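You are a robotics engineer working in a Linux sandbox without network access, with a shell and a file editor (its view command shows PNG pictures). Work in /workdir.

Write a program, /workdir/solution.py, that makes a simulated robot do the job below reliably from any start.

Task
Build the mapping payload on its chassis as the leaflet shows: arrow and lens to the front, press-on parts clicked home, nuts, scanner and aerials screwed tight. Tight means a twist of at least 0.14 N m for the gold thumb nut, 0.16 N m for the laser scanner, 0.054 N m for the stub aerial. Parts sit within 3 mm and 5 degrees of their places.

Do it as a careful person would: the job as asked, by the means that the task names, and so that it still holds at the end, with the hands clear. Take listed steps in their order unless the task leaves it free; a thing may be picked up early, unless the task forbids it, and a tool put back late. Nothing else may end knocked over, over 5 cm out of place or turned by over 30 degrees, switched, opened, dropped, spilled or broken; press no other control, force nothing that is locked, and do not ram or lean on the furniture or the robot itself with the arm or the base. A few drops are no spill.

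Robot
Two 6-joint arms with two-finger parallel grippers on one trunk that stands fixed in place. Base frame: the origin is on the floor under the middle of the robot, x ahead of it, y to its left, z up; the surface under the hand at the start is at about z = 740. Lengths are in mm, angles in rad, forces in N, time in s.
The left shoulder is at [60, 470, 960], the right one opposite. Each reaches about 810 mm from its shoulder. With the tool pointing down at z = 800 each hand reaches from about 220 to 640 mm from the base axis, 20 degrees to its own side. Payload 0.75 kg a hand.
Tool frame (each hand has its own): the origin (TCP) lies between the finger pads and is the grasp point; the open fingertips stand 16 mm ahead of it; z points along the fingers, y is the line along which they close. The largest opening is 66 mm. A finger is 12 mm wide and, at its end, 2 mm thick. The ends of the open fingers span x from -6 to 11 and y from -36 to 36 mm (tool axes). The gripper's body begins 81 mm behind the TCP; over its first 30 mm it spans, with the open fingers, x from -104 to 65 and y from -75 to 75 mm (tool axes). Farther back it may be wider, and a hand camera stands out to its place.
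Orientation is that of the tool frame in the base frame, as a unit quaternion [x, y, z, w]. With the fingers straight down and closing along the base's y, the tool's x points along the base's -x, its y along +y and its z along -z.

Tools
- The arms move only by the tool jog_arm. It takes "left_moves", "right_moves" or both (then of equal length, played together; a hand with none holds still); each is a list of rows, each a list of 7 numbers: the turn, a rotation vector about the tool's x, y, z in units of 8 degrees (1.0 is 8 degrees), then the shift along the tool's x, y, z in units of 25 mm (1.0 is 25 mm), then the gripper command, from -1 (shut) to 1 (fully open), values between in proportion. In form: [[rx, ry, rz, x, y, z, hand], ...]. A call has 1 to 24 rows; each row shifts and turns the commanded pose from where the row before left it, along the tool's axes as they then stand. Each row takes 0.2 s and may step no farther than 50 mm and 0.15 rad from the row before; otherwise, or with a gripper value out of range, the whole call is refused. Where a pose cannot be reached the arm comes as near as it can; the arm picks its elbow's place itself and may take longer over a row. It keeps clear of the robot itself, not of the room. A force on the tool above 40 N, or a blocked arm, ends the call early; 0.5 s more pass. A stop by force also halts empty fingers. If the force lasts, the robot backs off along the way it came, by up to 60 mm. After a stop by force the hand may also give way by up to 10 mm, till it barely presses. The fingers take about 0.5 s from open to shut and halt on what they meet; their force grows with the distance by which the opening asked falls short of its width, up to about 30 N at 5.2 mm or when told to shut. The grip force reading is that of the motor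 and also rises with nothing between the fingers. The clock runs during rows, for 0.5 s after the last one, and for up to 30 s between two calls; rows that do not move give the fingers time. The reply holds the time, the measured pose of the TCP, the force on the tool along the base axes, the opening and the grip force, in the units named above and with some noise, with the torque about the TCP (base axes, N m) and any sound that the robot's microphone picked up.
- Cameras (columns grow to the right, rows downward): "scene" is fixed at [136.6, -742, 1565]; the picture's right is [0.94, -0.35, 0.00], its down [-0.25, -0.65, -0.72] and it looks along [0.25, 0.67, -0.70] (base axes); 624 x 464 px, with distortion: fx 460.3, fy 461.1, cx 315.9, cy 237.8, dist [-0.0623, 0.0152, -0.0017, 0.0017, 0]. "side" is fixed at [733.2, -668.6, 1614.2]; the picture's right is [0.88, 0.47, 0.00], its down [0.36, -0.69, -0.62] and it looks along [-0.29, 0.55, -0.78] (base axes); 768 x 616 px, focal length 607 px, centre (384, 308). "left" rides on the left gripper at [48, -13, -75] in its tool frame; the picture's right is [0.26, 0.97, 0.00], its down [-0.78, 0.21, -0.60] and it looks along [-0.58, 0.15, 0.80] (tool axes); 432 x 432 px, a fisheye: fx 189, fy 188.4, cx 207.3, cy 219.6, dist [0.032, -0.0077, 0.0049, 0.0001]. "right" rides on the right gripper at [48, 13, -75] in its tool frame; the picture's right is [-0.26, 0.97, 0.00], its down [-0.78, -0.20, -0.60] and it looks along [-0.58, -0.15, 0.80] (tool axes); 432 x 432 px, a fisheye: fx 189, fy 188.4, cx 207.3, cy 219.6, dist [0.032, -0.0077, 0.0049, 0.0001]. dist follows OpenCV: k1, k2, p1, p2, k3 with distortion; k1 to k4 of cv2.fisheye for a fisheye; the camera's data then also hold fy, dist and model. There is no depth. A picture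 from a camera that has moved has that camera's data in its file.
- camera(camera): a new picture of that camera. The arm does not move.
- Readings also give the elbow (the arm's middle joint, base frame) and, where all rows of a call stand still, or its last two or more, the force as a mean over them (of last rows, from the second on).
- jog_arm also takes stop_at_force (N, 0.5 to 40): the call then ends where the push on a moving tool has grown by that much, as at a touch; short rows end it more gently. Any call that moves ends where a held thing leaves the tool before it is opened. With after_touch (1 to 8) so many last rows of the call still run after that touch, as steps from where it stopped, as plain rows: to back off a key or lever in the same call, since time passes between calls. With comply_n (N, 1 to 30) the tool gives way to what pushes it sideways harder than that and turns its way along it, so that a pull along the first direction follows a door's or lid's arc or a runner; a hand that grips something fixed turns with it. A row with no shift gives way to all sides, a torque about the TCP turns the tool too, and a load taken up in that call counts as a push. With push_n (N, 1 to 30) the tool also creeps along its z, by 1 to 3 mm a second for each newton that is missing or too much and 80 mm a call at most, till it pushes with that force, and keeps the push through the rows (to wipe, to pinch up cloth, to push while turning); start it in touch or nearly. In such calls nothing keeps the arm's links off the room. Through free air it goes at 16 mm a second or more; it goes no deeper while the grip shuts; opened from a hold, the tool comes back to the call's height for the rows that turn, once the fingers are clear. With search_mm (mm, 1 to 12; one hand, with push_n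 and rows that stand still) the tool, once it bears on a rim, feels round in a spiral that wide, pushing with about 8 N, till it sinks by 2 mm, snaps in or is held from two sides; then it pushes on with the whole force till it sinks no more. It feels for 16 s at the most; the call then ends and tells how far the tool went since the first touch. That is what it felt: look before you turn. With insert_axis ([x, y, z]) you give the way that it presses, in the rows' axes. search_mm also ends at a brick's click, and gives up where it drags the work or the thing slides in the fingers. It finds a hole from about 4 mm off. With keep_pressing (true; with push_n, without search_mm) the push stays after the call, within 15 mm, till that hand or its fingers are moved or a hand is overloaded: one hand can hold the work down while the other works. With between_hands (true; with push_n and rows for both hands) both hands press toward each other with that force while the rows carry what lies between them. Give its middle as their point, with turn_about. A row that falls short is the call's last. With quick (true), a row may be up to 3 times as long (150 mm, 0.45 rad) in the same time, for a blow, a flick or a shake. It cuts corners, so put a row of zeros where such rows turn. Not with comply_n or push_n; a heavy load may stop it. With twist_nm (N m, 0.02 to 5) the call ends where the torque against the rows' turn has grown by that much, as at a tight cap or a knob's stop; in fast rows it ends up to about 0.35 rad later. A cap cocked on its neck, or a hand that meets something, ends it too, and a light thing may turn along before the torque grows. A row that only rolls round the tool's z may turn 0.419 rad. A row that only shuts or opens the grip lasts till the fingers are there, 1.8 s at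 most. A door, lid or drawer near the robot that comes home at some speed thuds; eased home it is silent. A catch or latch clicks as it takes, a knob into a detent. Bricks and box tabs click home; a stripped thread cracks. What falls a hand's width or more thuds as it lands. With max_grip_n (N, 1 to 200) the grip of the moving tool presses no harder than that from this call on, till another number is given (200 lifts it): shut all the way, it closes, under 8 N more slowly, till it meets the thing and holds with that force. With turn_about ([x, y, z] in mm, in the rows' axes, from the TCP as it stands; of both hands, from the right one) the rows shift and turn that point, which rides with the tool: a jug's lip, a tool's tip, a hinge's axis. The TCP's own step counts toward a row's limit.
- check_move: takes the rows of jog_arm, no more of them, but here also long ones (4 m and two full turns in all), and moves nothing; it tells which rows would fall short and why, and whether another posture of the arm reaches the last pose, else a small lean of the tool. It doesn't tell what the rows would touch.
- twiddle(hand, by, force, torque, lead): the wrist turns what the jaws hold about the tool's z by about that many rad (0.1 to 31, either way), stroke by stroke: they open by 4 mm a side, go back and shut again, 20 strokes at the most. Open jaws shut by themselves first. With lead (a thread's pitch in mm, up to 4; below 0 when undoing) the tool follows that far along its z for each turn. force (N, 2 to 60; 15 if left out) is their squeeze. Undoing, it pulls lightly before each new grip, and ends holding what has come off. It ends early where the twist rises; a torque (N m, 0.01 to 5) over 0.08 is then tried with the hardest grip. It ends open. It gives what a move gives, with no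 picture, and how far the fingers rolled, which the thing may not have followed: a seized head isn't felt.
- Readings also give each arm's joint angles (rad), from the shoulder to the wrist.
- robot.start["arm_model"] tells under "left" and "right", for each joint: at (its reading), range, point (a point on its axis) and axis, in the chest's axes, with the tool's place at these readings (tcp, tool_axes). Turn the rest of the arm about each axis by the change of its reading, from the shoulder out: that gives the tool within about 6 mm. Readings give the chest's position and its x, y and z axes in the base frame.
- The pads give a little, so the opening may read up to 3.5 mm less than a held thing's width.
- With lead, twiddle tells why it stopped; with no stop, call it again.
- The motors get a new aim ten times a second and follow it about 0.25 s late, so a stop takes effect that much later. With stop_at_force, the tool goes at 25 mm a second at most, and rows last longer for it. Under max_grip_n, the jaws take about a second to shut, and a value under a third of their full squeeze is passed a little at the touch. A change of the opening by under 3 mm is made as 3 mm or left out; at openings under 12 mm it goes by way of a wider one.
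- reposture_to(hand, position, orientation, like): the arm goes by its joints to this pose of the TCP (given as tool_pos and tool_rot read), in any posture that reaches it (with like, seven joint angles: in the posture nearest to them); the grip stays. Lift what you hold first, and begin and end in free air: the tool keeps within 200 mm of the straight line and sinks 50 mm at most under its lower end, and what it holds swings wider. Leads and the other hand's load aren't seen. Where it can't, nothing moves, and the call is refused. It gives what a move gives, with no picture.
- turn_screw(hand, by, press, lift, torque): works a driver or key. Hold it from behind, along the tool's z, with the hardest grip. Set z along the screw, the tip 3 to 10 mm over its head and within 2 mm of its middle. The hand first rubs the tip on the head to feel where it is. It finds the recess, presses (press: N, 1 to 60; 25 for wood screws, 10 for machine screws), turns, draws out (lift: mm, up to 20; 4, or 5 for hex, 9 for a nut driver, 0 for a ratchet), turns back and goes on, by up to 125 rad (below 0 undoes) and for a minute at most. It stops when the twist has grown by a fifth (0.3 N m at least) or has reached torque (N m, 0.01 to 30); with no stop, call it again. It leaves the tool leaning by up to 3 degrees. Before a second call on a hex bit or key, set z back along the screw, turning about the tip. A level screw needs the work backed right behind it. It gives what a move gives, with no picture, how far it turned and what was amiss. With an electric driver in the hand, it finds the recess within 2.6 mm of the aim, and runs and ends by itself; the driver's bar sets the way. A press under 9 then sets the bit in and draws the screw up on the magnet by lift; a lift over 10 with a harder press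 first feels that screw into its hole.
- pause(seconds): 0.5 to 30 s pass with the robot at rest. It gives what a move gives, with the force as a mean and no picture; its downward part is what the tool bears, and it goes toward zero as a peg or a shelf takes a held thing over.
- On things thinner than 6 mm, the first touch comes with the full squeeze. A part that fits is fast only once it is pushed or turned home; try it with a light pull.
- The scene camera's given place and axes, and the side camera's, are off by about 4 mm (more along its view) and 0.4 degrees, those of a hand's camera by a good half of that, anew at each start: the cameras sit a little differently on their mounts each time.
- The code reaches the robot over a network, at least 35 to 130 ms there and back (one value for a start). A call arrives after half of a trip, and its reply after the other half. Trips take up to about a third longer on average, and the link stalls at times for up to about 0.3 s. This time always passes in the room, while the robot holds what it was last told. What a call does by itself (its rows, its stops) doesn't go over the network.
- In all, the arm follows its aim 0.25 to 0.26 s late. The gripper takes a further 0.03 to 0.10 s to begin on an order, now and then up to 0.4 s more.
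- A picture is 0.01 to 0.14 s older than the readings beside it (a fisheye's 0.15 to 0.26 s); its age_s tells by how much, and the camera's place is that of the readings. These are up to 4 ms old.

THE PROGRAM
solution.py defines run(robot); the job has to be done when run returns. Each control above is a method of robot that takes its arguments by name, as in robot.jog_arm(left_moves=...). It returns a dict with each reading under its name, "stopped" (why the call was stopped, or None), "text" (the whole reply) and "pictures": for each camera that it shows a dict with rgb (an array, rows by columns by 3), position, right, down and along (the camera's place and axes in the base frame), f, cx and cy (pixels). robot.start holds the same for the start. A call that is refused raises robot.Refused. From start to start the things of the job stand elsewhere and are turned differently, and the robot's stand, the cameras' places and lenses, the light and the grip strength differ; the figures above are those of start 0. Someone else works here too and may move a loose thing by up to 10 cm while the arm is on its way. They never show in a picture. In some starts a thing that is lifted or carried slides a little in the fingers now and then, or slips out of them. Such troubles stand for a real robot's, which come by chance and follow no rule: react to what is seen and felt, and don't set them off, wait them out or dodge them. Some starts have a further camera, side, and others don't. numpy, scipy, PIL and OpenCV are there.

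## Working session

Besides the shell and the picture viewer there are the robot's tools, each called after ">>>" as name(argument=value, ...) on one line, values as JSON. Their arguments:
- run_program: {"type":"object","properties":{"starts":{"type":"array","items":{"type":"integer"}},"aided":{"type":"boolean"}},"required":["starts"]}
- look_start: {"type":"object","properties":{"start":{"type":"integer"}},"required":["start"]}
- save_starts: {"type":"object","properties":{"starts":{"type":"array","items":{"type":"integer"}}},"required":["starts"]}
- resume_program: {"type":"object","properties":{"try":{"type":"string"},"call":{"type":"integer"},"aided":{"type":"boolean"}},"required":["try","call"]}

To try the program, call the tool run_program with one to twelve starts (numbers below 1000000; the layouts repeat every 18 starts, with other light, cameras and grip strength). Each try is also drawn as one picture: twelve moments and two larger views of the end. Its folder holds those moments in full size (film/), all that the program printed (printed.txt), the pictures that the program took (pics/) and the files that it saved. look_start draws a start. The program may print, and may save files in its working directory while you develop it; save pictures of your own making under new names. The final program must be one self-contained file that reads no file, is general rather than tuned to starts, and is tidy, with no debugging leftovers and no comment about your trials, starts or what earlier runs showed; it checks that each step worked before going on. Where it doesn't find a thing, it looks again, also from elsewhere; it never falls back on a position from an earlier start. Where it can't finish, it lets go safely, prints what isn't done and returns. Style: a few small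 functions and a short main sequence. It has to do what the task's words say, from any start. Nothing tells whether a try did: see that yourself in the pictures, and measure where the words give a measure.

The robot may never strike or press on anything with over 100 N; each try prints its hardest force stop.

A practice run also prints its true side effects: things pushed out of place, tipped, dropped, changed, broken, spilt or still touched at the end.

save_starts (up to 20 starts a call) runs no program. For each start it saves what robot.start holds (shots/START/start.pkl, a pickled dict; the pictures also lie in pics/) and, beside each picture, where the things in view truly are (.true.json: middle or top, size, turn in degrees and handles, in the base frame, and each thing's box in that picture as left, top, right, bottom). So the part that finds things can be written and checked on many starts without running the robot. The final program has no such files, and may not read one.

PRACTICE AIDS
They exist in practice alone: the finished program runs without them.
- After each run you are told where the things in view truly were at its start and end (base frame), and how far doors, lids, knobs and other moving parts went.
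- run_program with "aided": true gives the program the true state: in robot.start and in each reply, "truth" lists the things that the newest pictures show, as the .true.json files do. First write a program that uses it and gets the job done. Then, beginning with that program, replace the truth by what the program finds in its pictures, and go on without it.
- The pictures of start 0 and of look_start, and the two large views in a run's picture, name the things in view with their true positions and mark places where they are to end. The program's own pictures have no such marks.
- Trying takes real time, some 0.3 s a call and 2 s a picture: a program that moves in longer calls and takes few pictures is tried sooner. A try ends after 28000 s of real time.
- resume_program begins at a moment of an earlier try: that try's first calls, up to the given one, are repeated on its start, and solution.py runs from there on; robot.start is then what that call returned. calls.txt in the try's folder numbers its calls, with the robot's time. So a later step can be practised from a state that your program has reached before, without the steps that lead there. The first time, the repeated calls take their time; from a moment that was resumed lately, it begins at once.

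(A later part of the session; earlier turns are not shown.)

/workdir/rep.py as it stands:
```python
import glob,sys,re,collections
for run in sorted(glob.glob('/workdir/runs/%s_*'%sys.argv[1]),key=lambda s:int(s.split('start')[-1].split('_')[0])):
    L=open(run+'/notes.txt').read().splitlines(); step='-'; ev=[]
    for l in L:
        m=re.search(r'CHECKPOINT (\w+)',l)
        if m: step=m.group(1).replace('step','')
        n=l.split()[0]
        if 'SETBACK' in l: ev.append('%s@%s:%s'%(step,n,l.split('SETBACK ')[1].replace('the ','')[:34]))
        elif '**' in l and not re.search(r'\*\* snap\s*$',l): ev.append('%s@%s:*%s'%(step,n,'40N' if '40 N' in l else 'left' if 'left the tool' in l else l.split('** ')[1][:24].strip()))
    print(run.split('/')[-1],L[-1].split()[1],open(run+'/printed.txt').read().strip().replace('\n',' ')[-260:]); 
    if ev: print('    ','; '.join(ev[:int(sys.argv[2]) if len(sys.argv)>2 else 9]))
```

>>> run_program(starts=[0,1,2,3,6,7,9,10,12,14,15,17], aided=true)

```text
start 0: the program ran to its end; ended at 2589 s after 1606 calls; force stops 0; side effects: none; picture: runs/033_start0/film.png
truly, at the start (base frame, mm): sensor deck middle [596.0, 382.0, 779.0], turned 176.0 degrees; red heat sink middle [701.0, 282.0, 749.0], turned 84.0 degrees; orange motion sensor middle [409.0, 74.0, 750.0], turned 35.0 degrees; blue bridge middle [611.0, -342.0, 767.0], turned 112.0 degrees; blue damper middle [461.0, 256.0, 748.0], turned 61.0 degrees; blue damper middle [345.0, 76.0, 748.0], turned -128.0 degrees; blue damper middle [366.0, -8.0, 748.0], turned 154.0 degrees; blue damper middle [425.0, -153.0, 748.0], turned 68.0 degrees; computer board middle [295.0, 274.0, 748.0], turned -167.0 degrees; small fan middle [565.0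, 511.0, 746.0], turned 76.0 degrees; white camera middle [646.0, -216.0, 751.0], turned -41.0 degrees; gold thumb nut middle [474.0, -240.0, 746.0], turned -82.0 degrees; gold thumb nut middle [393.0, -316.0, 746.0], turned -82.0 degrees; laser scanner middle [492.0, -461.0, 766.0], turned -62.0 degrees; red data drive middle [265.0, -179.0, 746.0], turned 53.0 degrees; stub aerial middle [522.0, -301.0, 787.0], turned -90.0 degrees
truly, at the end (base frame, mm): sensor deck middle [505.0, 0.0, 814.0], turned -90.0 degrees; red heat sink middle [505.0, 0.0, 805.0], turned 90.0 degrees; orange motion sensor middle [506.0, 79.0, 796.0], turned -90.0 degrees; blue bridge middle [505.0, 0.0, 813.0], turned -90.0 degrees; blue damper middle [524.0, 96.0, 777.0], turned 122.0 degrees; blue damper middle [486.0, 96.0, 777.0], turned 93.0 degrees; blue damper middle [486.0, -96.0, 777.0], turned -78.0 degrees; blue damper middle [524.0, -96.0, 777.0], turned -123.0 degrees; computer board middle [505.0, 0.0, 795.0], turned -90.0 degrees; small fan middle [505.0, 0.0, 816.0], turned -90.0 degrees; white camera middle [497.0, -78.0, 801.0], turned -90.0 degrees; gold thumb nut middle [505.0, -56.0, 839.0], turned 30.0 degrees; gold thumb nut middle [505.0, 56.0, 839.0], turned 172.0 degrees; laser scanner middle [505.0, 0.0, 858.0], turned -49.0 degrees; red data drive middle [451.0, 0.0, 788.0], turned 91.0 degrees; stub aerial middle [563.0, 62.0, 810.0], turned -12.0 degrees
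setbacks [('heat sink', 2), ('aerial', 1), ('nut', 1)] clicks 0 cpu 144

start 1: the program ran to its end; ended at 1200 s after 643 calls; force stops 2, the hardest at 40 N; side effects: none; picture: runs/033_start1/film.png
truly, at the start (base frame, mm): sensor deck middle [564.0, 70.0, 779.0], turned -6.0 degrees; red heat sink middle [469.0, 446.0, 749.0], turned 113.0 degrees; orange motion sensor middle [430.0, 233.0, 750.0], turned 6.0 degrees; blue bridge middle [377.0, -148.0, 767.0], turned 67.0 degrees; blue damper middle [384.0, -50.0, 748.0], turned -142.0 degrees; blue damper middle [436.0, 357.0, 748.0], turned -174.0 degrees; blue damper middle [349.0, 279.0, 748.0], turned -82.0 degrees; blue damper middle [364.0, 103.0, 748.0], turned 94.0 degrees; computer board middle [685.0, 318.0, 748.0], turned 123.0 degrees; small fan middle [524.0, 155.0, 746.0], turned -169.0 degrees; white camera middle [673.0, -276.0, 751.0], turned 106.0 degrees; gold thumb nut middle [557.0, -257.0, 746.0], turned -92.0 degrees; gold thumb nut middle [338.0, -292.0, 746.0], turned -78.0 degrees; laser scanner middle [489.0, -527.0, 766.0], turned -106.0 degrees; red data drive middle [350.0, -382.0, 746.0], turned 132.0 degrees; stub aerial middle [522.0, -351.0, 787.0], turned -90.0 degrees
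truly, at the end (base frame, mm): sensor deck middle [473.0, -48.0, 817.0], turned -88.0 degrees; red heat sink middle [469.0, 446.0, 749.0], turned 113.0 degrees; orange motion sensor middle [430.0, 233.0, 750.0], turned 6.0 degrees; blue bridge middle [377.0, -148.0, 767.0], turned 67.0 degrees; blue damper middle [486.0, 46.0, 777.0], turned 145.0 degrees; blue damper middle [486.0, -146.0, 777.0], turned -8.0 degrees; blue damper middle [524.0, -146.0, 777.0], turned 11.0 degrees; blue damper middle [524.0, 46.0, 777.0], turned 91.0 degrees; computer board middle [685.0, 318.0, 748.0], turned 123.0 degrees; small fan middle [521.0, 164.0, 746.0], turned -164.0 degrees; white camera middle [673.0, -276.0, 751.0], turned 106.0 degrees; gold thumb nut middle [557.0, -257.0, 746.0], turned -92.0 degrees; gold thumb nut middle [338.0, -292.0, 746.0], turned -78.0 degrees; laser scanner middle [489.0, -527.0, 766.0], turned -106.0 degrees; red data drive middle [350.0, -382.0, 746.0], turned 132.0 degrees; stub aerial middle [522.0, -351.0, 787.0], turned -90.0 degrees
FAILED at 4 deck
setbacks [('deck', 8)] clicks 0 cpu 270

start 2: the program ran to its end; ended at 2230 s after 1318 calls; force stops 0; side effects: none; picture: runs/033_start2/film.png
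truly, at the start (base frame, mm): sensor deck middle [559.0, 369.0, 779.0], turned 92.0 degrees; red heat sink middle [270.0, 201.0, 749.0], turned -88.0 degrees; orange motion sensor middle [477.0, 432.0, 750.0], turned 46.0 degrees; blue bridge middle [515.0, -225.0, 767.0], turned -17.0 degrees; blue damper middle [604.0, 188.0, 748.0], turned -56.0 degrees; blue damper middle [316.0, 40.0, 748.0], turned -49.0 degrees; blue damper middle [226.0, 288.0, 748.0], turned -71.0 degrees; blue damper middle [575.0, -96.0, 748.0], turned 69.0 degrees; computer board middle [448.0, 141.0, 748.0], turned -138.0 degrees; small fan middle [473.0, 236.0, 746.0], turned -163.0 degrees; white camera middle [384.0, -285.0, 751.0], turned -112.0 degrees; gold thumb nut middle [317.0, -286.0, 746.0], turned -103.0 degrees; gold thumb nut middle [331.0, -359.0, 746.0], turned 157.0 degrees; laser scanner middle [529.0, -458.0, 766.0], turned -96.0 degrees; red data drive middle [240.0, -28.0, 746.0], turned 117.0 degrees; stub aerial middle [472.0, -351.0, 787.0], turned -90.0 degrees
truly, at the end (base frame, mm): sensor deck middle [455.0, -50.0, 814.0], turned -90.0 degrees; red heat sink middle [455.0, -50.0, 805.0], turned 90.0 degrees; orange motion sensor middle [455.0, 29.0, 796.0], turned -90.0 degrees; blue bridge middle [455.0, -50.0, 813.0], turned 90.0 degrees; blue damper middle [474.0, -146.0, 777.0], turned 55.0 degrees; blue damper middle [474.0, 46.0, 777.0], turned 82.0 degrees; blue damper middle [436.0, -146.0, 777.0], turned 119.0 degrees; blue damper middle [436.0, 46.0, 777.0], turned 148.0 degrees; computer board middle [455.0, -50.0, 795.0], turned -91.0 degrees; small fan middle [455.0, -50.0, 816.0], turned 180.0 degrees; white camera middle [447.0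, -128.0, 801.0], turned -90.0 degrees; gold thumb nut middle [455.0, -106.0, 839.0], turned 31.0 degrees; gold thumb nut middle [455.0, 6.0, 839.0], turned -76.0 degrees; laser scanner middle [455.0, -50.0, 858.0], turned -63.0 degrees; red data drive middle [401.0, -50.0, 788.0], turned 90.0 degrees; stub aerial middle [513.0, 12.0, 810.0], turned 170.0 degrees
setbacks [] clicks 0 cpu 133

start 3: the program ran to its end; ended at 2504 s after 1410 calls; force stops 0; side effects: none; picture: runs/033_start3/film.png
truly, at the start (base frame, mm): sensor deck middle [699.0, 217.0, 780.0], turned -103.0 degrees; red heat sink middle [425.0, 143.0, 749.0], turned 92.0 degrees; orange motion sensor middle [593.0, 242.0, 750.0], turned -127.0 degrees; blue bridge middle [638.0, -205.0, 767.0], turned 111.0 degrees; blue damper middle [388.0, 247.0, 748.0], turned 62.0 degrees; blue damper middle [373.0, 75.0, 748.0], turned -79.0 degrees; blue damper middle [349.0, 8.0, 748.0], turned 141.0 degrees; blue damper middle [449.0, -40.0, 748.0], turned 56.0 degrees; computer board middle [494.0, 253.0, 748.0], turned -99.0 degrees; small fan middle [440.0, 472.0, 746.0], turned 31.0 degrees; white camera middle [411.0, -291.0, 751.0], turned 78.0 degrees; gold thumb nut middle [483.0, -237.0, 746.0], turned -118.0 degrees; gold thumb nut middle [461.0, -389.0, 746.0], turned -91.0 degrees; laser scanner middle [558.0, -437.0, 766.0], turned -92.0 degrees; red data drive middle [394.0, -182.0, 746.0], turned 173.0 degrees; stub aerial middle [572.0, -301.0, 787.0], turned -90.0 degrees
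truly, at the end (base frame, mm): sensor deck middle [555.0, 0.0, 814.0], turned -90.0 degrees; red heat sink middle [555.0, 0.0, 805.0], turned 90.0 degrees; orange motion sensor middle [555.0, 78.0, 796.0], turned -90.0 degrees; blue bridge middle [555.0, 0.0, 813.0], turned 90.0 degrees; blue damper middle [536.0, -96.0, 777.0], turned 171.0 degrees; blue damper middle [536.0, 96.0, 777.0], turned 179.0 degrees; blue damper middle [574.0, -96.0, 777.0], turned -132.0 degrees; blue damper middle [574.0, 96.0, 777.0], turned 138.0 degrees; computer board middle [555.0, 0.0, 795.0], turned -90.0 degrees; small fan middle [555.0, 0.0, 816.0], turned 90.0 degrees; white camera middle [547.0, -78.0, 801.0], turned -90.0 degrees; gold thumb nut middle [555.0, -56.0, 839.0], turned 127.0 degrees; gold thumb nut middle [555.0, 56.0, 839.0], turned 39.0 degrees; laser scanner middle [555.0, 0.0, 858.0], turned -76.0 degrees; red data drive middle [501.0, 0.0, 788.0], turned 89.0 degrees; stub aerial middle [572.0, -301.0, 787.0], turned -90.0 degrees
FAILED at 16 marker
setbacks [('bridge', 3), ('deck', 1), ('heat sink', 1), ('nut', 2), ('marker', 8)] clicks 0 cpu 175

start 6: the program ran to its end; ended at 2447 s after 1428 calls; force stops 0; side effects: none; picture: runs/033_start6/film.png
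truly, at the start (base frame, mm): sensor deck middle [616.0, 322.0, 771.0], turned 89.0 degrees; red heat sink middle [341.0, 262.0, 749.0], turned 42.0 degrees; orange motion sensor middle [434.0, 271.0, 750.0], turned 25.0 degrees; blue bridge middle [615.0, -339.0, 767.0], turned 81.0 degrees; blue damper middle [307.0, 114.0, 748.0], turned 92.0 degrees; blue damper middle [428.0, 405.0, 748.0], turned 98.0 degrees; blue damper middle [565.0, 84.0, 748.0], turned 10.0 degrees; blue damper middle [609.0, 41.0, 748.0], turned -172.0 degrees; computer board middle [308.0, -38.0, 748.0], turned 19.0 degrees; small fan middle [228.0, 120.0, 746.0], turned -96.0 degrees; white camera middle [513.0, -322.0, 751.0], turned -97.0 degrees; gold thumb nut middle [421.0, -224.0, 746.0], turned 168.0 degrees; gold thumb nut middle [324.0, -261.0, 746.0], turned -121.0 degrees; laser scanner middle [317.0, -329.0, 766.0], turned -58.0 degrees; red data drive middle [238.0, -430.0, 746.0], turned -52.0 degrees; stub aerial middle [472.0, -301.0, 787.0], turned -90.0 degrees
truly, at the end (base frame, mm): sensor deck middle [455.0, 0.0, 814.0], turned -90.0 degrees; red heat sink middle [455.0, 0.0, 805.0], turned 90.0 degrees; orange motion sensor middle [455.0, 79.0, 796.0], turned -90.0 degrees; blue bridge middle [455.0, 0.0, 813.0], turned 90.0 degrees; blue damper middle [436.0, 96.0, 777.0], turned 105.0 degrees; blue damper middle [436.0, -96.0, 777.0], turned 120.0 degrees; blue damper middle [474.0, 96.0, 777.0], turned 121.0 degrees; blue damper middle [474.0, -96.0, 777.0], turned -120.0 degrees; computer board middle [455.0, 0.0, 795.0], turned 90.0 degrees; small fan middle [455.0, 0.0, 816.0], turned 0.0 degrees; white camera middle [447.0, -78.0, 801.0], turned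 -91.0 degrees; gold thumb nut middle [455.0, -56.0, 839.0], turned -18.0 degrees; gold thumb nut middle [455.0, 56.0, 839.0], turned -2.0 degrees; laser scanner middle [455.0, 0.0, 858.0], turned -100.0 degrees; red data drive middle [401.0, 0.0, 788.0], turned 91.0 degrees; stub aerial middle [513.0, 62.0, 810.0], turned 146.0 degrees
setbacks [('camera', 1), ('aerial', 1)] clicks 0 cpu 150

start 7: the program ran to its end; ended at 2473 s after 1466 calls; force stops 0; side effects: none; picture: runs/033_start7/film.png
truly, at the start (base frame, mm): sensor deck middle [599.0, 397.0, 779.0], turned 92.0 degrees; red heat sink middle [595.0, 152.0, 749.0], turned 77.0 degrees; orange motion sensor middle [415.0, 222.0, 750.0], turned -8.0 degrees; blue bridge middle [583.0, -105.0, 767.0], turned -150.0 degrees; blue damper middle [305.0, 509.0, 748.0], turned -104.0 degrees; blue damper middle [397.0, 507.0, 748.0], turned -32.0 degrees; blue damper middle [511.0, 536.0, 748.0], turned -68.0 degrees; blue damper middle [574.0, 222.0, 748.0], turned -179.0 degrees; computer board middle [334.0, 294.0, 748.0], turned -140.0 degrees; small fan middle [472.0, 262.0, 746.0], turned -124.0 degrees; white camera middle [685.0, -231.0, 751.0], turned -100.0 degrees; gold thumb nut middle [443.0, -147.0, 746.0], turned -96.0 degrees; gold thumb nut middle [353.0, -289.0, 746.0], turned -122.0 degrees; laser scanner middle [445.0, -405.0, 766.0], turned -61.0 degrees; red data drive middle [315.0, -18.0, 746.0], turned 169.0 degrees; stub aerial middle [472.0, -251.0, 787.0], turned -90.0 degrees
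truly, at the end (base frame, mm): sensor deck middle [449.0, 52.0, 818.0], turned -96.0 degrees; red heat sink middle [448.0, 52.0, 810.0], turned 84.0 degrees; orange motion sensor middle [455.0, 131.0, 800.0], turned -96.0 degrees; blue bridge middle [449.0, 52.0, 818.0], turned -96.0 degrees; blue damper middle [474.0, -46.0, 777.0], turned -75.0 degrees; blue damper middle [436.0, 146.0, 777.0], turned 87.0 degrees; blue damper middle [436.0, -46.0, 777.0], turned 75.0 degrees; blue damper middle [474.0, 146.0, 777.0], turned 60.0 degrees; computer board middle [446.0, 52.0, 800.0], turned -96.0 degrees; small fan middle [449.0, 52.0, 821.0], turned 84.0 degrees; white camera middle [431.0, -25.0, 808.0], turned -96.0 degrees; gold thumb nut middle [446.0, -3.0, 844.0], turned 113.0 degrees; gold thumb nut middle [458.0, 108.0, 842.0], turned 28.0 degrees; laser scanner middle [455.0, 52.0, 863.0], turned 25.0 degrees; red data drive middle [401.0, 50.0, 788.0], turned 90.0 degrees; stub aerial middle [513.0, 112.0, 810.0], turned 130.0 degrees
setbacks [('aerial', 1)] clicks 0 cpu 140

start 9: the program ran to its end; ended at 2699 s after 1567 calls; force stops 0; side effects: none; picture: runs/033_start9/film.png
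truly, at the start (base frame, mm): sensor deck middle [600.0, 335.0, 783.0], turned -90.0 degrees; red heat sink middle [429.0, 576.0, 749.0], turned -131.0 degrees; orange motion sensor middle [301.0, 84.0, 750.0], turned -80.0 degrees; blue bridge middle [319.0, -365.0, 767.0], turned 96.0 degrees; blue damper middle [720.0, 309.0, 748.0], turned 157.0 degrees; blue damper middle [688.0, 249.0, 748.0], turned -25.0 degrees; blue damper middle [364.0, 393.0, 748.0], turned 21.0 degrees; blue damper middle [646.0, 136.0, 748.0], turned -92.0 degrees; computer board middle [497.0, 260.0, 748.0], turned 143.0 degrees; small fan middle [450.0, 342.0, 746.0], turned -70.0 degrees; white camera middle [386.0, -58.0, 751.0], turned 80.0 degrees; gold thumb nut middle [497.0, -176.0, 746.0], turned -72.0 degrees; gold thumb nut middle [358.0, -157.0, 746.0], turned 63.0 degrees; laser scanner middle [457.0, -357.0, 766.0], turned -62.0 degrees; red data drive middle [687.0, -179.0, 746.0], turned -94.0 degrees; stub aerial middle [522.0, -251.0, 787.0], turned -90.0 degrees
truly, at the end (base frame, mm): sensor deck middle [505.0, 51.0, 814.0], turned -90.0 degrees; red heat sink middle [505.0, 50.0, 805.0], turned -90.0 degrees; orange motion sensor middle [505.0, 130.0, 796.0], turned -90.0 degrees; blue bridge middle [504.0, 51.0, 813.0], turned 90.0 degrees; blue damper middle [524.0, -46.0, 777.0], turned -92.0 degrees; blue damper middle [486.0, 146.0, 777.0], turned 57.0 degrees; blue damper middle [486.0, -46.0, 777.0], turned -106.0 degrees; blue damper middle [524.0, 146.0, 777.0], turned 87.0 degrees; computer board middle [505.0, 51.0, 795.0], turned 90.0 degrees; small fan middle [505.0, 50.0, 816.0], turned 91.0 degrees; white camera middle [497.0, -27.0,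 801.0], turned -90.0 degrees; gold thumb nut middle [505.0, -5.0, 839.0], turned -12.0 degrees; gold thumb nut middle [505.0, 107.0, 839.0], turned 149.0 degrees; laser scanner middle [504.0, 51.0, 858.0], turned -124.0 degrees; red data drive middle [451.0, 50.0, 788.0], turned 90.0 degrees; stub aerial middle [563.0, 112.0, 810.0], turned -31.0 degrees
setbacks [('aerial', 1), ('damper', 2), ('marker', 1)] clicks 0 cpu 143

start 10: the program ran to its end; ended at 2962 s after 1650 calls; force stops 0; side effects: none; picture: runs/033_start10/film.png
truly, at the start (base frame, mm): sensor deck middle [645.0, 381.0, 782.0], turned 93.0 degrees; red heat sink middle [344.0, 228.0, 749.0], turned 108.0 degrees; orange motion sensor middle [491.0, 402.0, 750.0], turned -146.0 degrees; blue bridge middle [683.0, -156.0, 767.0], turned -59.0 degrees; blue damper middle [551.0, 333.0, 748.0], turned 153.0 degrees; blue damper middle [551.0, 471.0, 748.0], turned 80.0 degrees; blue damper middle [333.0, 453.0, 748.0], turned 86.0 degrees; blue damper middle [470.0, 173.0, 748.0], turned 168.0 degrees; computer board middle [407.0, -51.0, 748.0], turned 79.0 degrees; small fan middle [666.0, 98.0, 746.0], turned 88.0 degrees; white camera middle [431.0, -264.0, 751.0], turned -32.0 degrees; gold thumb nut middle [507.0, -311.0, 746.0], turned -62.0 degrees; gold thumb nut middle [399.0, -315.0, 746.0], turned -65.0 degrees; laser scanner middle [388.0, -442.0, 766.0], turned -121.0 degrees; red data drive middle [456.0, -197.0, 746.0], turned 62.0 degrees; stub aerial middle [572.0, -301.0, 787.0], turned -90.0 degrees
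truly, at the end (base frame, mm): sensor deck middle [555.0, 0.0, 814.0], turned -90.0 degrees; red heat sink middle [556.0, 0.0, 805.0], turned -90.0 degrees; orange motion sensor middle [555.0, 79.0, 796.0], turned -90.0 degrees; blue bridge middle [555.0, 0.0, 813.0], turned -90.0 degrees; blue damper middle [536.0, 96.0, 777.0], turned 120.0 degrees; blue damper middle [574.0, -96.0, 777.0], turned -105.0 degrees; blue damper middle [536.0, -96.0, 777.0], turned -45.0 degrees; blue damper middle [574.0, 96.0, 777.0], turned 162.0 degrees; computer board middle [555.0, 0.0, 795.0], turned 90.0 degrees; small fan middle [556.0, 0.0, 816.0], turned -90.0 degrees; white camera middle [547.0, -78.0, 801.0], turned -90.0 degrees; gold thumb nut middle [555.0, -56.0, 839.0], turned 14.0 degrees; gold thumb nut middle [555.0, 56.0, 839.0], turned 158.0 degrees; laser scanner middle [555.0, 0.0, 858.0], turned -125.0 degrees; red data drive middle [501.0, 0.0, 788.0], turned 89.0 degrees; stub aerial middle [613.0, 62.0, 810.0], turned 64.0 degrees
setbacks [('deck', 2), ('fan', 1)] clicks 0 cpu 156

start 12: the program ran to its end; ended at 866 s after 528 calls; force stops 0; side effects: none; picture: runs/033_start12/film.png
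truly, at the start (base frame, mm): sensor deck middle [626.0, 202.0, 783.0], turned 64.0 degrees; red heat sink middle [279.0, 225.0, 749.0], turned 36.0 degrees; orange motion sensor middle [485.0, 280.0, 750.0], turned 94.0 degrees; blue bridge middle [624.0, -293.0, 767.0], turned 17.0 degrees; blue damper middle [377.0, 120.0, 748.0], turned 7.0 degrees; blue damper middle [396.0, 29.0, 748.0], turned 29.0 degrees; blue damper middle [445.0, 424.0, 748.0], turned -117.0 degrees; blue damper middle [422.0, 207.0, 748.0], turned -93.0 degrees; computer board middle [385.0, -100.0, 748.0], turned 3.0 degrees; small fan middle [318.0, 452.0, 746.0], turned -38.0 degrees; white camera middle [620.0, -20.0, 751.0], turned -116.0 degrees; gold thumb nut middle [429.0, -223.0, 746.0], turned -94.0 degrees; gold thumb nut middle [398.0, -362.0, 746.0], turned -122.0 degrees; laser scanner middle [502.0, -434.0, 766.0], turned -72.0 degrees; red data drive middle [293.0, -157.0, 746.0], turned -11.0 degrees; stub aerial middle [522.0, -301.0, 787.0], turned -90.0 degrees
truly, at the end (base frame, mm): sensor deck middle [505.0, 0.0, 814.0], turned -90.0 degrees; red heat sink middle [506.0, 0.0, 805.0], turned 89.0 degrees; orange motion sensor middle [485.0, 280.0, 750.0], turned 94.0 degrees; blue bridge middle [624.0, -293.0, 767.0], turned 17.0 degrees; blue damper middle [486.0, 96.0, 777.0], turned 92.0 degrees; blue damper middle [524.0, 96.0, 777.0], turned 113.0 degrees; blue damper middle [486.0, -96.0, 777.0], turned -7.0 degrees; blue damper middle [524.0, -96.0, 777.0], turned 25.0 degrees; computer board middle [505.0, 0.0, 795.0], turned 89.0 degrees; small fan middle [506.0, 0.0, 816.0], turned -1.0 degrees; white camera middle [634.0, -13.0, 751.0], turned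 -123.0 degrees; gold thumb nut middle [429.0, -223.0, 746.0], turned -94.0 degrees; gold thumb nut middle [398.0, -362.0, 746.0], turned -122.0 degrees; laser scanner middle [502.0, -434.0, 766.0], turned -72.0 degrees; red data drive middle [293.0, -157.0, 746.0], turned -11.0 degrees; stub aerial middle [522.0, -301.0, 787.0], turned -90.0 degrees
FAILED at 8 camera
setbacks [('deck', 1), ('camera', 8)] clicks 0 cpu 120

start 14: the program ran to its end; ended at 561 s after 328 calls; force stops 0; side effects: none; picture: runs/033_start14/film.png
truly, at the start (base frame, mm): sensor deck middle [673.0, 316.0, 780.0], turned -32.0 degrees; red heat sink middle [316.0, 362.0, 749.0], turned -98.0 degrees; orange motion sensor middle [526.0, 203.0, 750.0], turned 75.0 degrees; blue bridge middle [623.0, -327.0, 767.0], turned 66.0 degrees; blue damper middle [561.0, 162.0, 748.0], turned -164.0 degrees; blue damper middle [655.0, 94.0, 748.0], turned 123.0 degrees; blue damper middle [509.0, 277.0, 748.0], turned -53.0 degrees; blue damper middle [389.0, 51.0, 748.0], turned 58.0 degrees; computer board middle [312.0, 239.0, 748.0], turned -165.0 degrees; small fan middle [324.0, 54.0, 746.0], turned -18.0 degrees; white camera middle [349.0, -14.0, 751.0], turned -127.0 degrees; gold thumb nut middle [369.0, -181.0, 746.0], turned -78.0 degrees; gold thumb nut middle [464.0, -406.0, 746.0], turned -92.0 degrees; laser scanner middle [396.0, -419.0, 766.0], turned -101.0 degrees; red data drive middle [395.0, -288.0, 746.0], turned 102.0 degrees; stub aerial middle [522.0, -301.0, 787.0], turned -90.0 degrees
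truly, at the end (base frame, mm): sensor deck middle [673.0, 316.0, 780.0], turned -32.0 degrees; red heat sink middle [316.0, 362.0, 749.0], turned -98.0 degrees; orange motion sensor middle [526.0, 203.0, 750.0], turned 75.0 degrees; blue bridge middle [623.0, -327.0, 767.0], turned 66.0 degrees; blue damper middle [524.0, -96.0, 777.0], turned -41.0 degrees; blue damper middle [672.0, 13.0, 748.0], turned -160.0 degrees; blue damper middle [486.0, 96.0, 777.0], turned 94.0 degrees; blue damper middle [524.0, 96.0, 777.0], turned 124.0 degrees; computer board middle [312.0, 239.0, 748.0], turned -165.0 degrees; small fan middle [324.0, 54.0, 746.0], turned -18.0 degrees; white camera middle [349.0, -14.0, 751.0], turned -127.0 degrees; gold thumb nut middle [369.0, -181.0, 746.0], turned -78.0 degrees; gold thumb nut middle [464.0, -406.0, 746.0], turned -92.0 degrees; laser scanner middle [396.0, -419.0, 766.0], turned -101.0 degrees; red data drive middle [395.0, -288.0, 746.0], turned 102.0 degrees; stub aerial middle [522.0, -301.0, 787.0], turned -90.0 degrees
FAILED at 3 damper
setbacks [('damper', 14), ('damper', 1)] clicks 0 cpu 87

start 15: the program ran to its end; ended at 2112 s after 1254 calls; force stops 1, the hardest at 41 N; side effects: mp marker is still touched; picture: runs/033_start15/film.png
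truly, at the start (base frame, mm): sensor deck middle [602.0, 95.0, 771.0], turned 80.0 degrees; red heat sink middle [570.0, 364.0, 749.0], turned -95.0 degrees; orange motion sensor middle [388.0, 282.0, 750.0], turned 8.0 degrees; blue bridge middle [457.0, -257.0, 767.0], turned -116.0 degrees; blue damper middle [397.0, 199.0, 748.0], turned 132.0 degrees; blue damper middle [327.0, 19.0, 748.0], turned 173.0 degrees; blue damper middle [608.0, 255.0, 748.0], turned 147.0 degrees; blue damper middle [471.0, 404.0, 748.0], turned 108.0 degrees; computer board middle [272.0, 420.0, 748.0], turned 168.0 degrees; small fan middle [216.0, 297.0, 746.0], turned -149.0 degrees; white camera middle [495.0, -467.0, 751.0], turned -89.0 degrees; gold thumb nut middle [273.0, -314.0, 746.0], turned -18.0 degrees; gold thumb nut middle [399.0, -364.0, 746.0], turned -92.0 degrees; laser scanner middle [298.0, -415.0, 766.0], turned -124.0 degrees; red data drive middle [355.0, -246.0, 746.0], turned 56.0 degrees; stub aerial middle [472.0, -351.0, 787.0], turned -90.0 degrees
truly, at the end (base frame, mm): sensor deck middle [455.0, -50.0, 814.0], turned -90.0 degrees; red heat sink middle [455.0, -50.0, 805.0], turned -90.0 degrees; orange motion sensor middle [455.0, 29.0, 796.0], turned -90.0 degrees; blue bridge middle [455.0, -50.0, 813.0], turned 90.0 degrees; blue damper middle [436.0, 46.0, 777.0], turned 159.0 degrees; blue damper middle [474.0, 46.0, 777.0], turned 97.0 degrees; blue damper middle [474.0, -146.0, 777.0], turned 72.0 degrees; blue damper middle [436.0, -146.0, 777.0], turned 144.0 degrees; computer board middle [455.0, -50.0, 795.0], turned -91.0 degrees; small fan middle [455.0, -50.0, 816.0], turned 179.0 degrees; white camera middle [447.0,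 -128.0, 801.0], turned -90.0 degrees; gold thumb nut middle [455.0, 6.0, 839.0], turned -111.0 degrees; gold thumb nut middle [455.0, -106.0, 839.0], turned 74.0 degrees; laser scanner middle [455.0, -50.0, 858.0], turned 40.0 degrees; red data drive middle [401.0, -50.0, 788.0], turned 90.0 degrees; stub aerial middle [472.0, -351.0, 787.0], turned -90.0 degrees
FAILED at 15 marker
setbacks [('fan', 1), ('nut', 1), ('marker', 8)] clicks 0 cpu 159

start 17: the program ran to its end; ended at 2966 s after 1745 calls; force stops 0; side effects: none; picture: runs/033_start17/film.png
truly, at the start (base frame, mm): sensor deck middle [659.0, 197.0, 783.0], turned 93.0 degrees; red heat sink middle [455.0, 186.0, 749.0], turned 11.0 degrees; orange motion sensor middle [552.0, 118.0, 750.0], turned 12.0 degrees; blue bridge middle [632.0, -198.0, 767.0], turned -175.0 degrees; blue damper middle [550.0, 316.0, 748.0], turned -168.0 degrees; blue damper middle [349.0, 130.0, 748.0], turned -61.0 degrees; blue damper middle [387.0, 256.0, 748.0], turned 95.0 degrees; blue damper middle [424.0, 47.0, 748.0], turned 16.0 degrees; computer board middle [550.0, 189.0, 748.0], turned -61.0 degrees; small fan middle [519.0, 368.0, 746.0], turned 110.0 degrees; white camera middle [432.0, -508.0, 751.0], turned -140.0 degrees; gold thumb nut middle [395.0, -285.0, 746.0], turned -109.0 degrees; gold thumb nut middle [503.0, -292.0, 746.0], turned 99.0 degrees; laser scanner middle [413.0, -378.0, 766.0], turned -93.0 degrees; red data drive middle [669.0, -417.0, 746.0], turned -164.0 degrees; stub aerial middle [572.0, -351.0, 787.0], turned -90.0 degrees
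truly, at the end (base frame, mm): sensor deck middle [555.0, -50.0, 814.0], turned -90.0 degrees; red heat sink middle [555.0, -50.0, 805.0], turned 90.0 degrees; orange motion sensor middle [555.0, 28.0, 796.0], turned -90.0 degrees; blue bridge middle [555.0, -50.0, 813.0], turned -90.0 degrees; blue damper middle [536.0, -146.0, 777.0], turned -149.0 degrees; blue damper middle [536.0, 46.0, 777.0], turned -180.0 degrees; blue damper middle [574.0, -146.0, 777.0], turned 38.0 degrees; blue damper middle [574.0, 46.0, 777.0], turned 136.0 degrees; computer board middle [555.0, -50.0, 795.0], turned -90.0 degrees; small fan middle [555.0, -50.0, 816.0], turned 90.0 degrees; white camera middle [547.0, -129.0, 801.0], turned -88.0 degrees; gold thumb nut middle [555.0, 6.0, 839.0], turned -32.0 degrees; gold thumb nut middle [555.0, -106.0, 839.0], turned -150.0 degrees; laser scanner middle [555.0, -50.0, 858.0], turned -124.0 degrees; red data drive middle [501.0, -50.0, 788.0], turned 90.0 degrees; stub aerial middle [613.0, 12.0, 810.0], turned -162.0 degrees
setbacks [('deck', 1), ('drive', 1), ('nut', 1)] clicks 0 cpu 148
```

```bash
cd /workdir && python3 rep.py 033 2>&1 | cut -c1-220 | head -120
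```

```text
033_start0 2578s setbacks [('heat sink', 2), ('aerial', 1), ('nut', 1)] clicks 0 cpu 144
     6@394:heat sink is not yet home; 6@429:heat sink is not yet home; 11@778:fingers missed nut; 17@1365:left arm was held up
033_start1 1189s FAILED at 4 deck setbacks [('deck', 8)] clicks 0 cpu 270
     4@333:*40N; 4@333:left arm was held up; 4@334:*None stopped in row 8 (l; 4@337:*40N; 4@338:*None stopped in row 7 (l; 4@341:*None stopped in row 6 (l; 4@342:*None stopped in row 7 (l; 4@382:deck is nowhere to be see
033_start2 2217s setbacks [] clicks 0 cpu 133
033_start3 2497s FAILED at 16 marker setbacks [('bridge', 3), ('deck', 1), ('heat sink', 1), ('nut', 2), ('marker', 8)] clicks 0 cpu 175
     4@280:left arm was held up; 6@437:heat sink is not yet home; 10@589:bridge is not where it was; 10@638:*left; 10@638:bridge slipped out of fingers; 10@658:*left; 10@658:bridge slipped out of fingers; 11@725:*left; 1
033_start6 2433s setbacks [('camera', 1), ('aerial', 1)] clicks 0 cpu 150
     8@439:*left; 8@439:camera slipped out of fingers; 18@1293:right arm was held up
033_start7 2462s setbacks [('aerial', 1)] clicks 0 cpu 140
     13@1051:*left; 17@1211:fingers do not get round aerial
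033_start9 2689s setbacks [('aerial', 1), ('damper', 2), ('marker', 1)] clicks 0 cpu 143
     1@141:fingers do not get round damper; 1@159:fingers do not get round damper; 11@803:*left; 15@1150:marker is not where it was; 18@1461:*pop, pop stopped in row; 18@1461:right arm was held up; 18@1462:*snap, snap
033_start10 2952s setbacks [('deck', 2), ('fan', 1)] clicks 0 cpu 156
     4@344:deck is not yet home; 4@382:deck is not yet home; 7@497:fan lies askew in fingers
033_start12 858s FAILED at 8 camera setbacks [('deck', 1), ('camera', 8)] clicks 0 cpu 120
     4@294:*None stopped in row 5 (l; 4@294:left arm was held up; 8@473:fingers missed camera; 8@487:fingers missed camera; 8@493:there is no way to grip camera; 8@499:there is no way to grip camera; 8@505:there is no wa
033_start14 551s FAILED at 3 damper setbacks [('damper', 14), ('damper', 1)] clicks 0 cpu 87
     0@80:damper lies askew in fingers; 0@109:there is no way to grip damper; 2@185:there is no way to grip damper; 2@191:there is no way to grip damper; 2@197:there is no way to grip damper; 2@203:there is no way to gri
033_start15 2104s FAILED at 15 marker setbacks [('fan', 1), ('nut', 1), ('marker', 8)] clicks 0 cpu 159
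     7@399:fan lies askew in fingers; 12@803:fingers missed nut; 15@1106:*thud; 15@1127:marker is not yet home; 15@1154:fingers missed marker; 15@1163:marker is not where it was; 15@1185:*None stopped in row 5 (l; 15@118
033_start17 2956s setbacks [('deck', 1), ('drive', 1), ('nut', 1)] clicks 0 cpu 148
     4@329:deck did not stay as it was put; 12@1062:right arm was held up; 14@1266:drive lies askew in fingers; 14@1276:*thud
```

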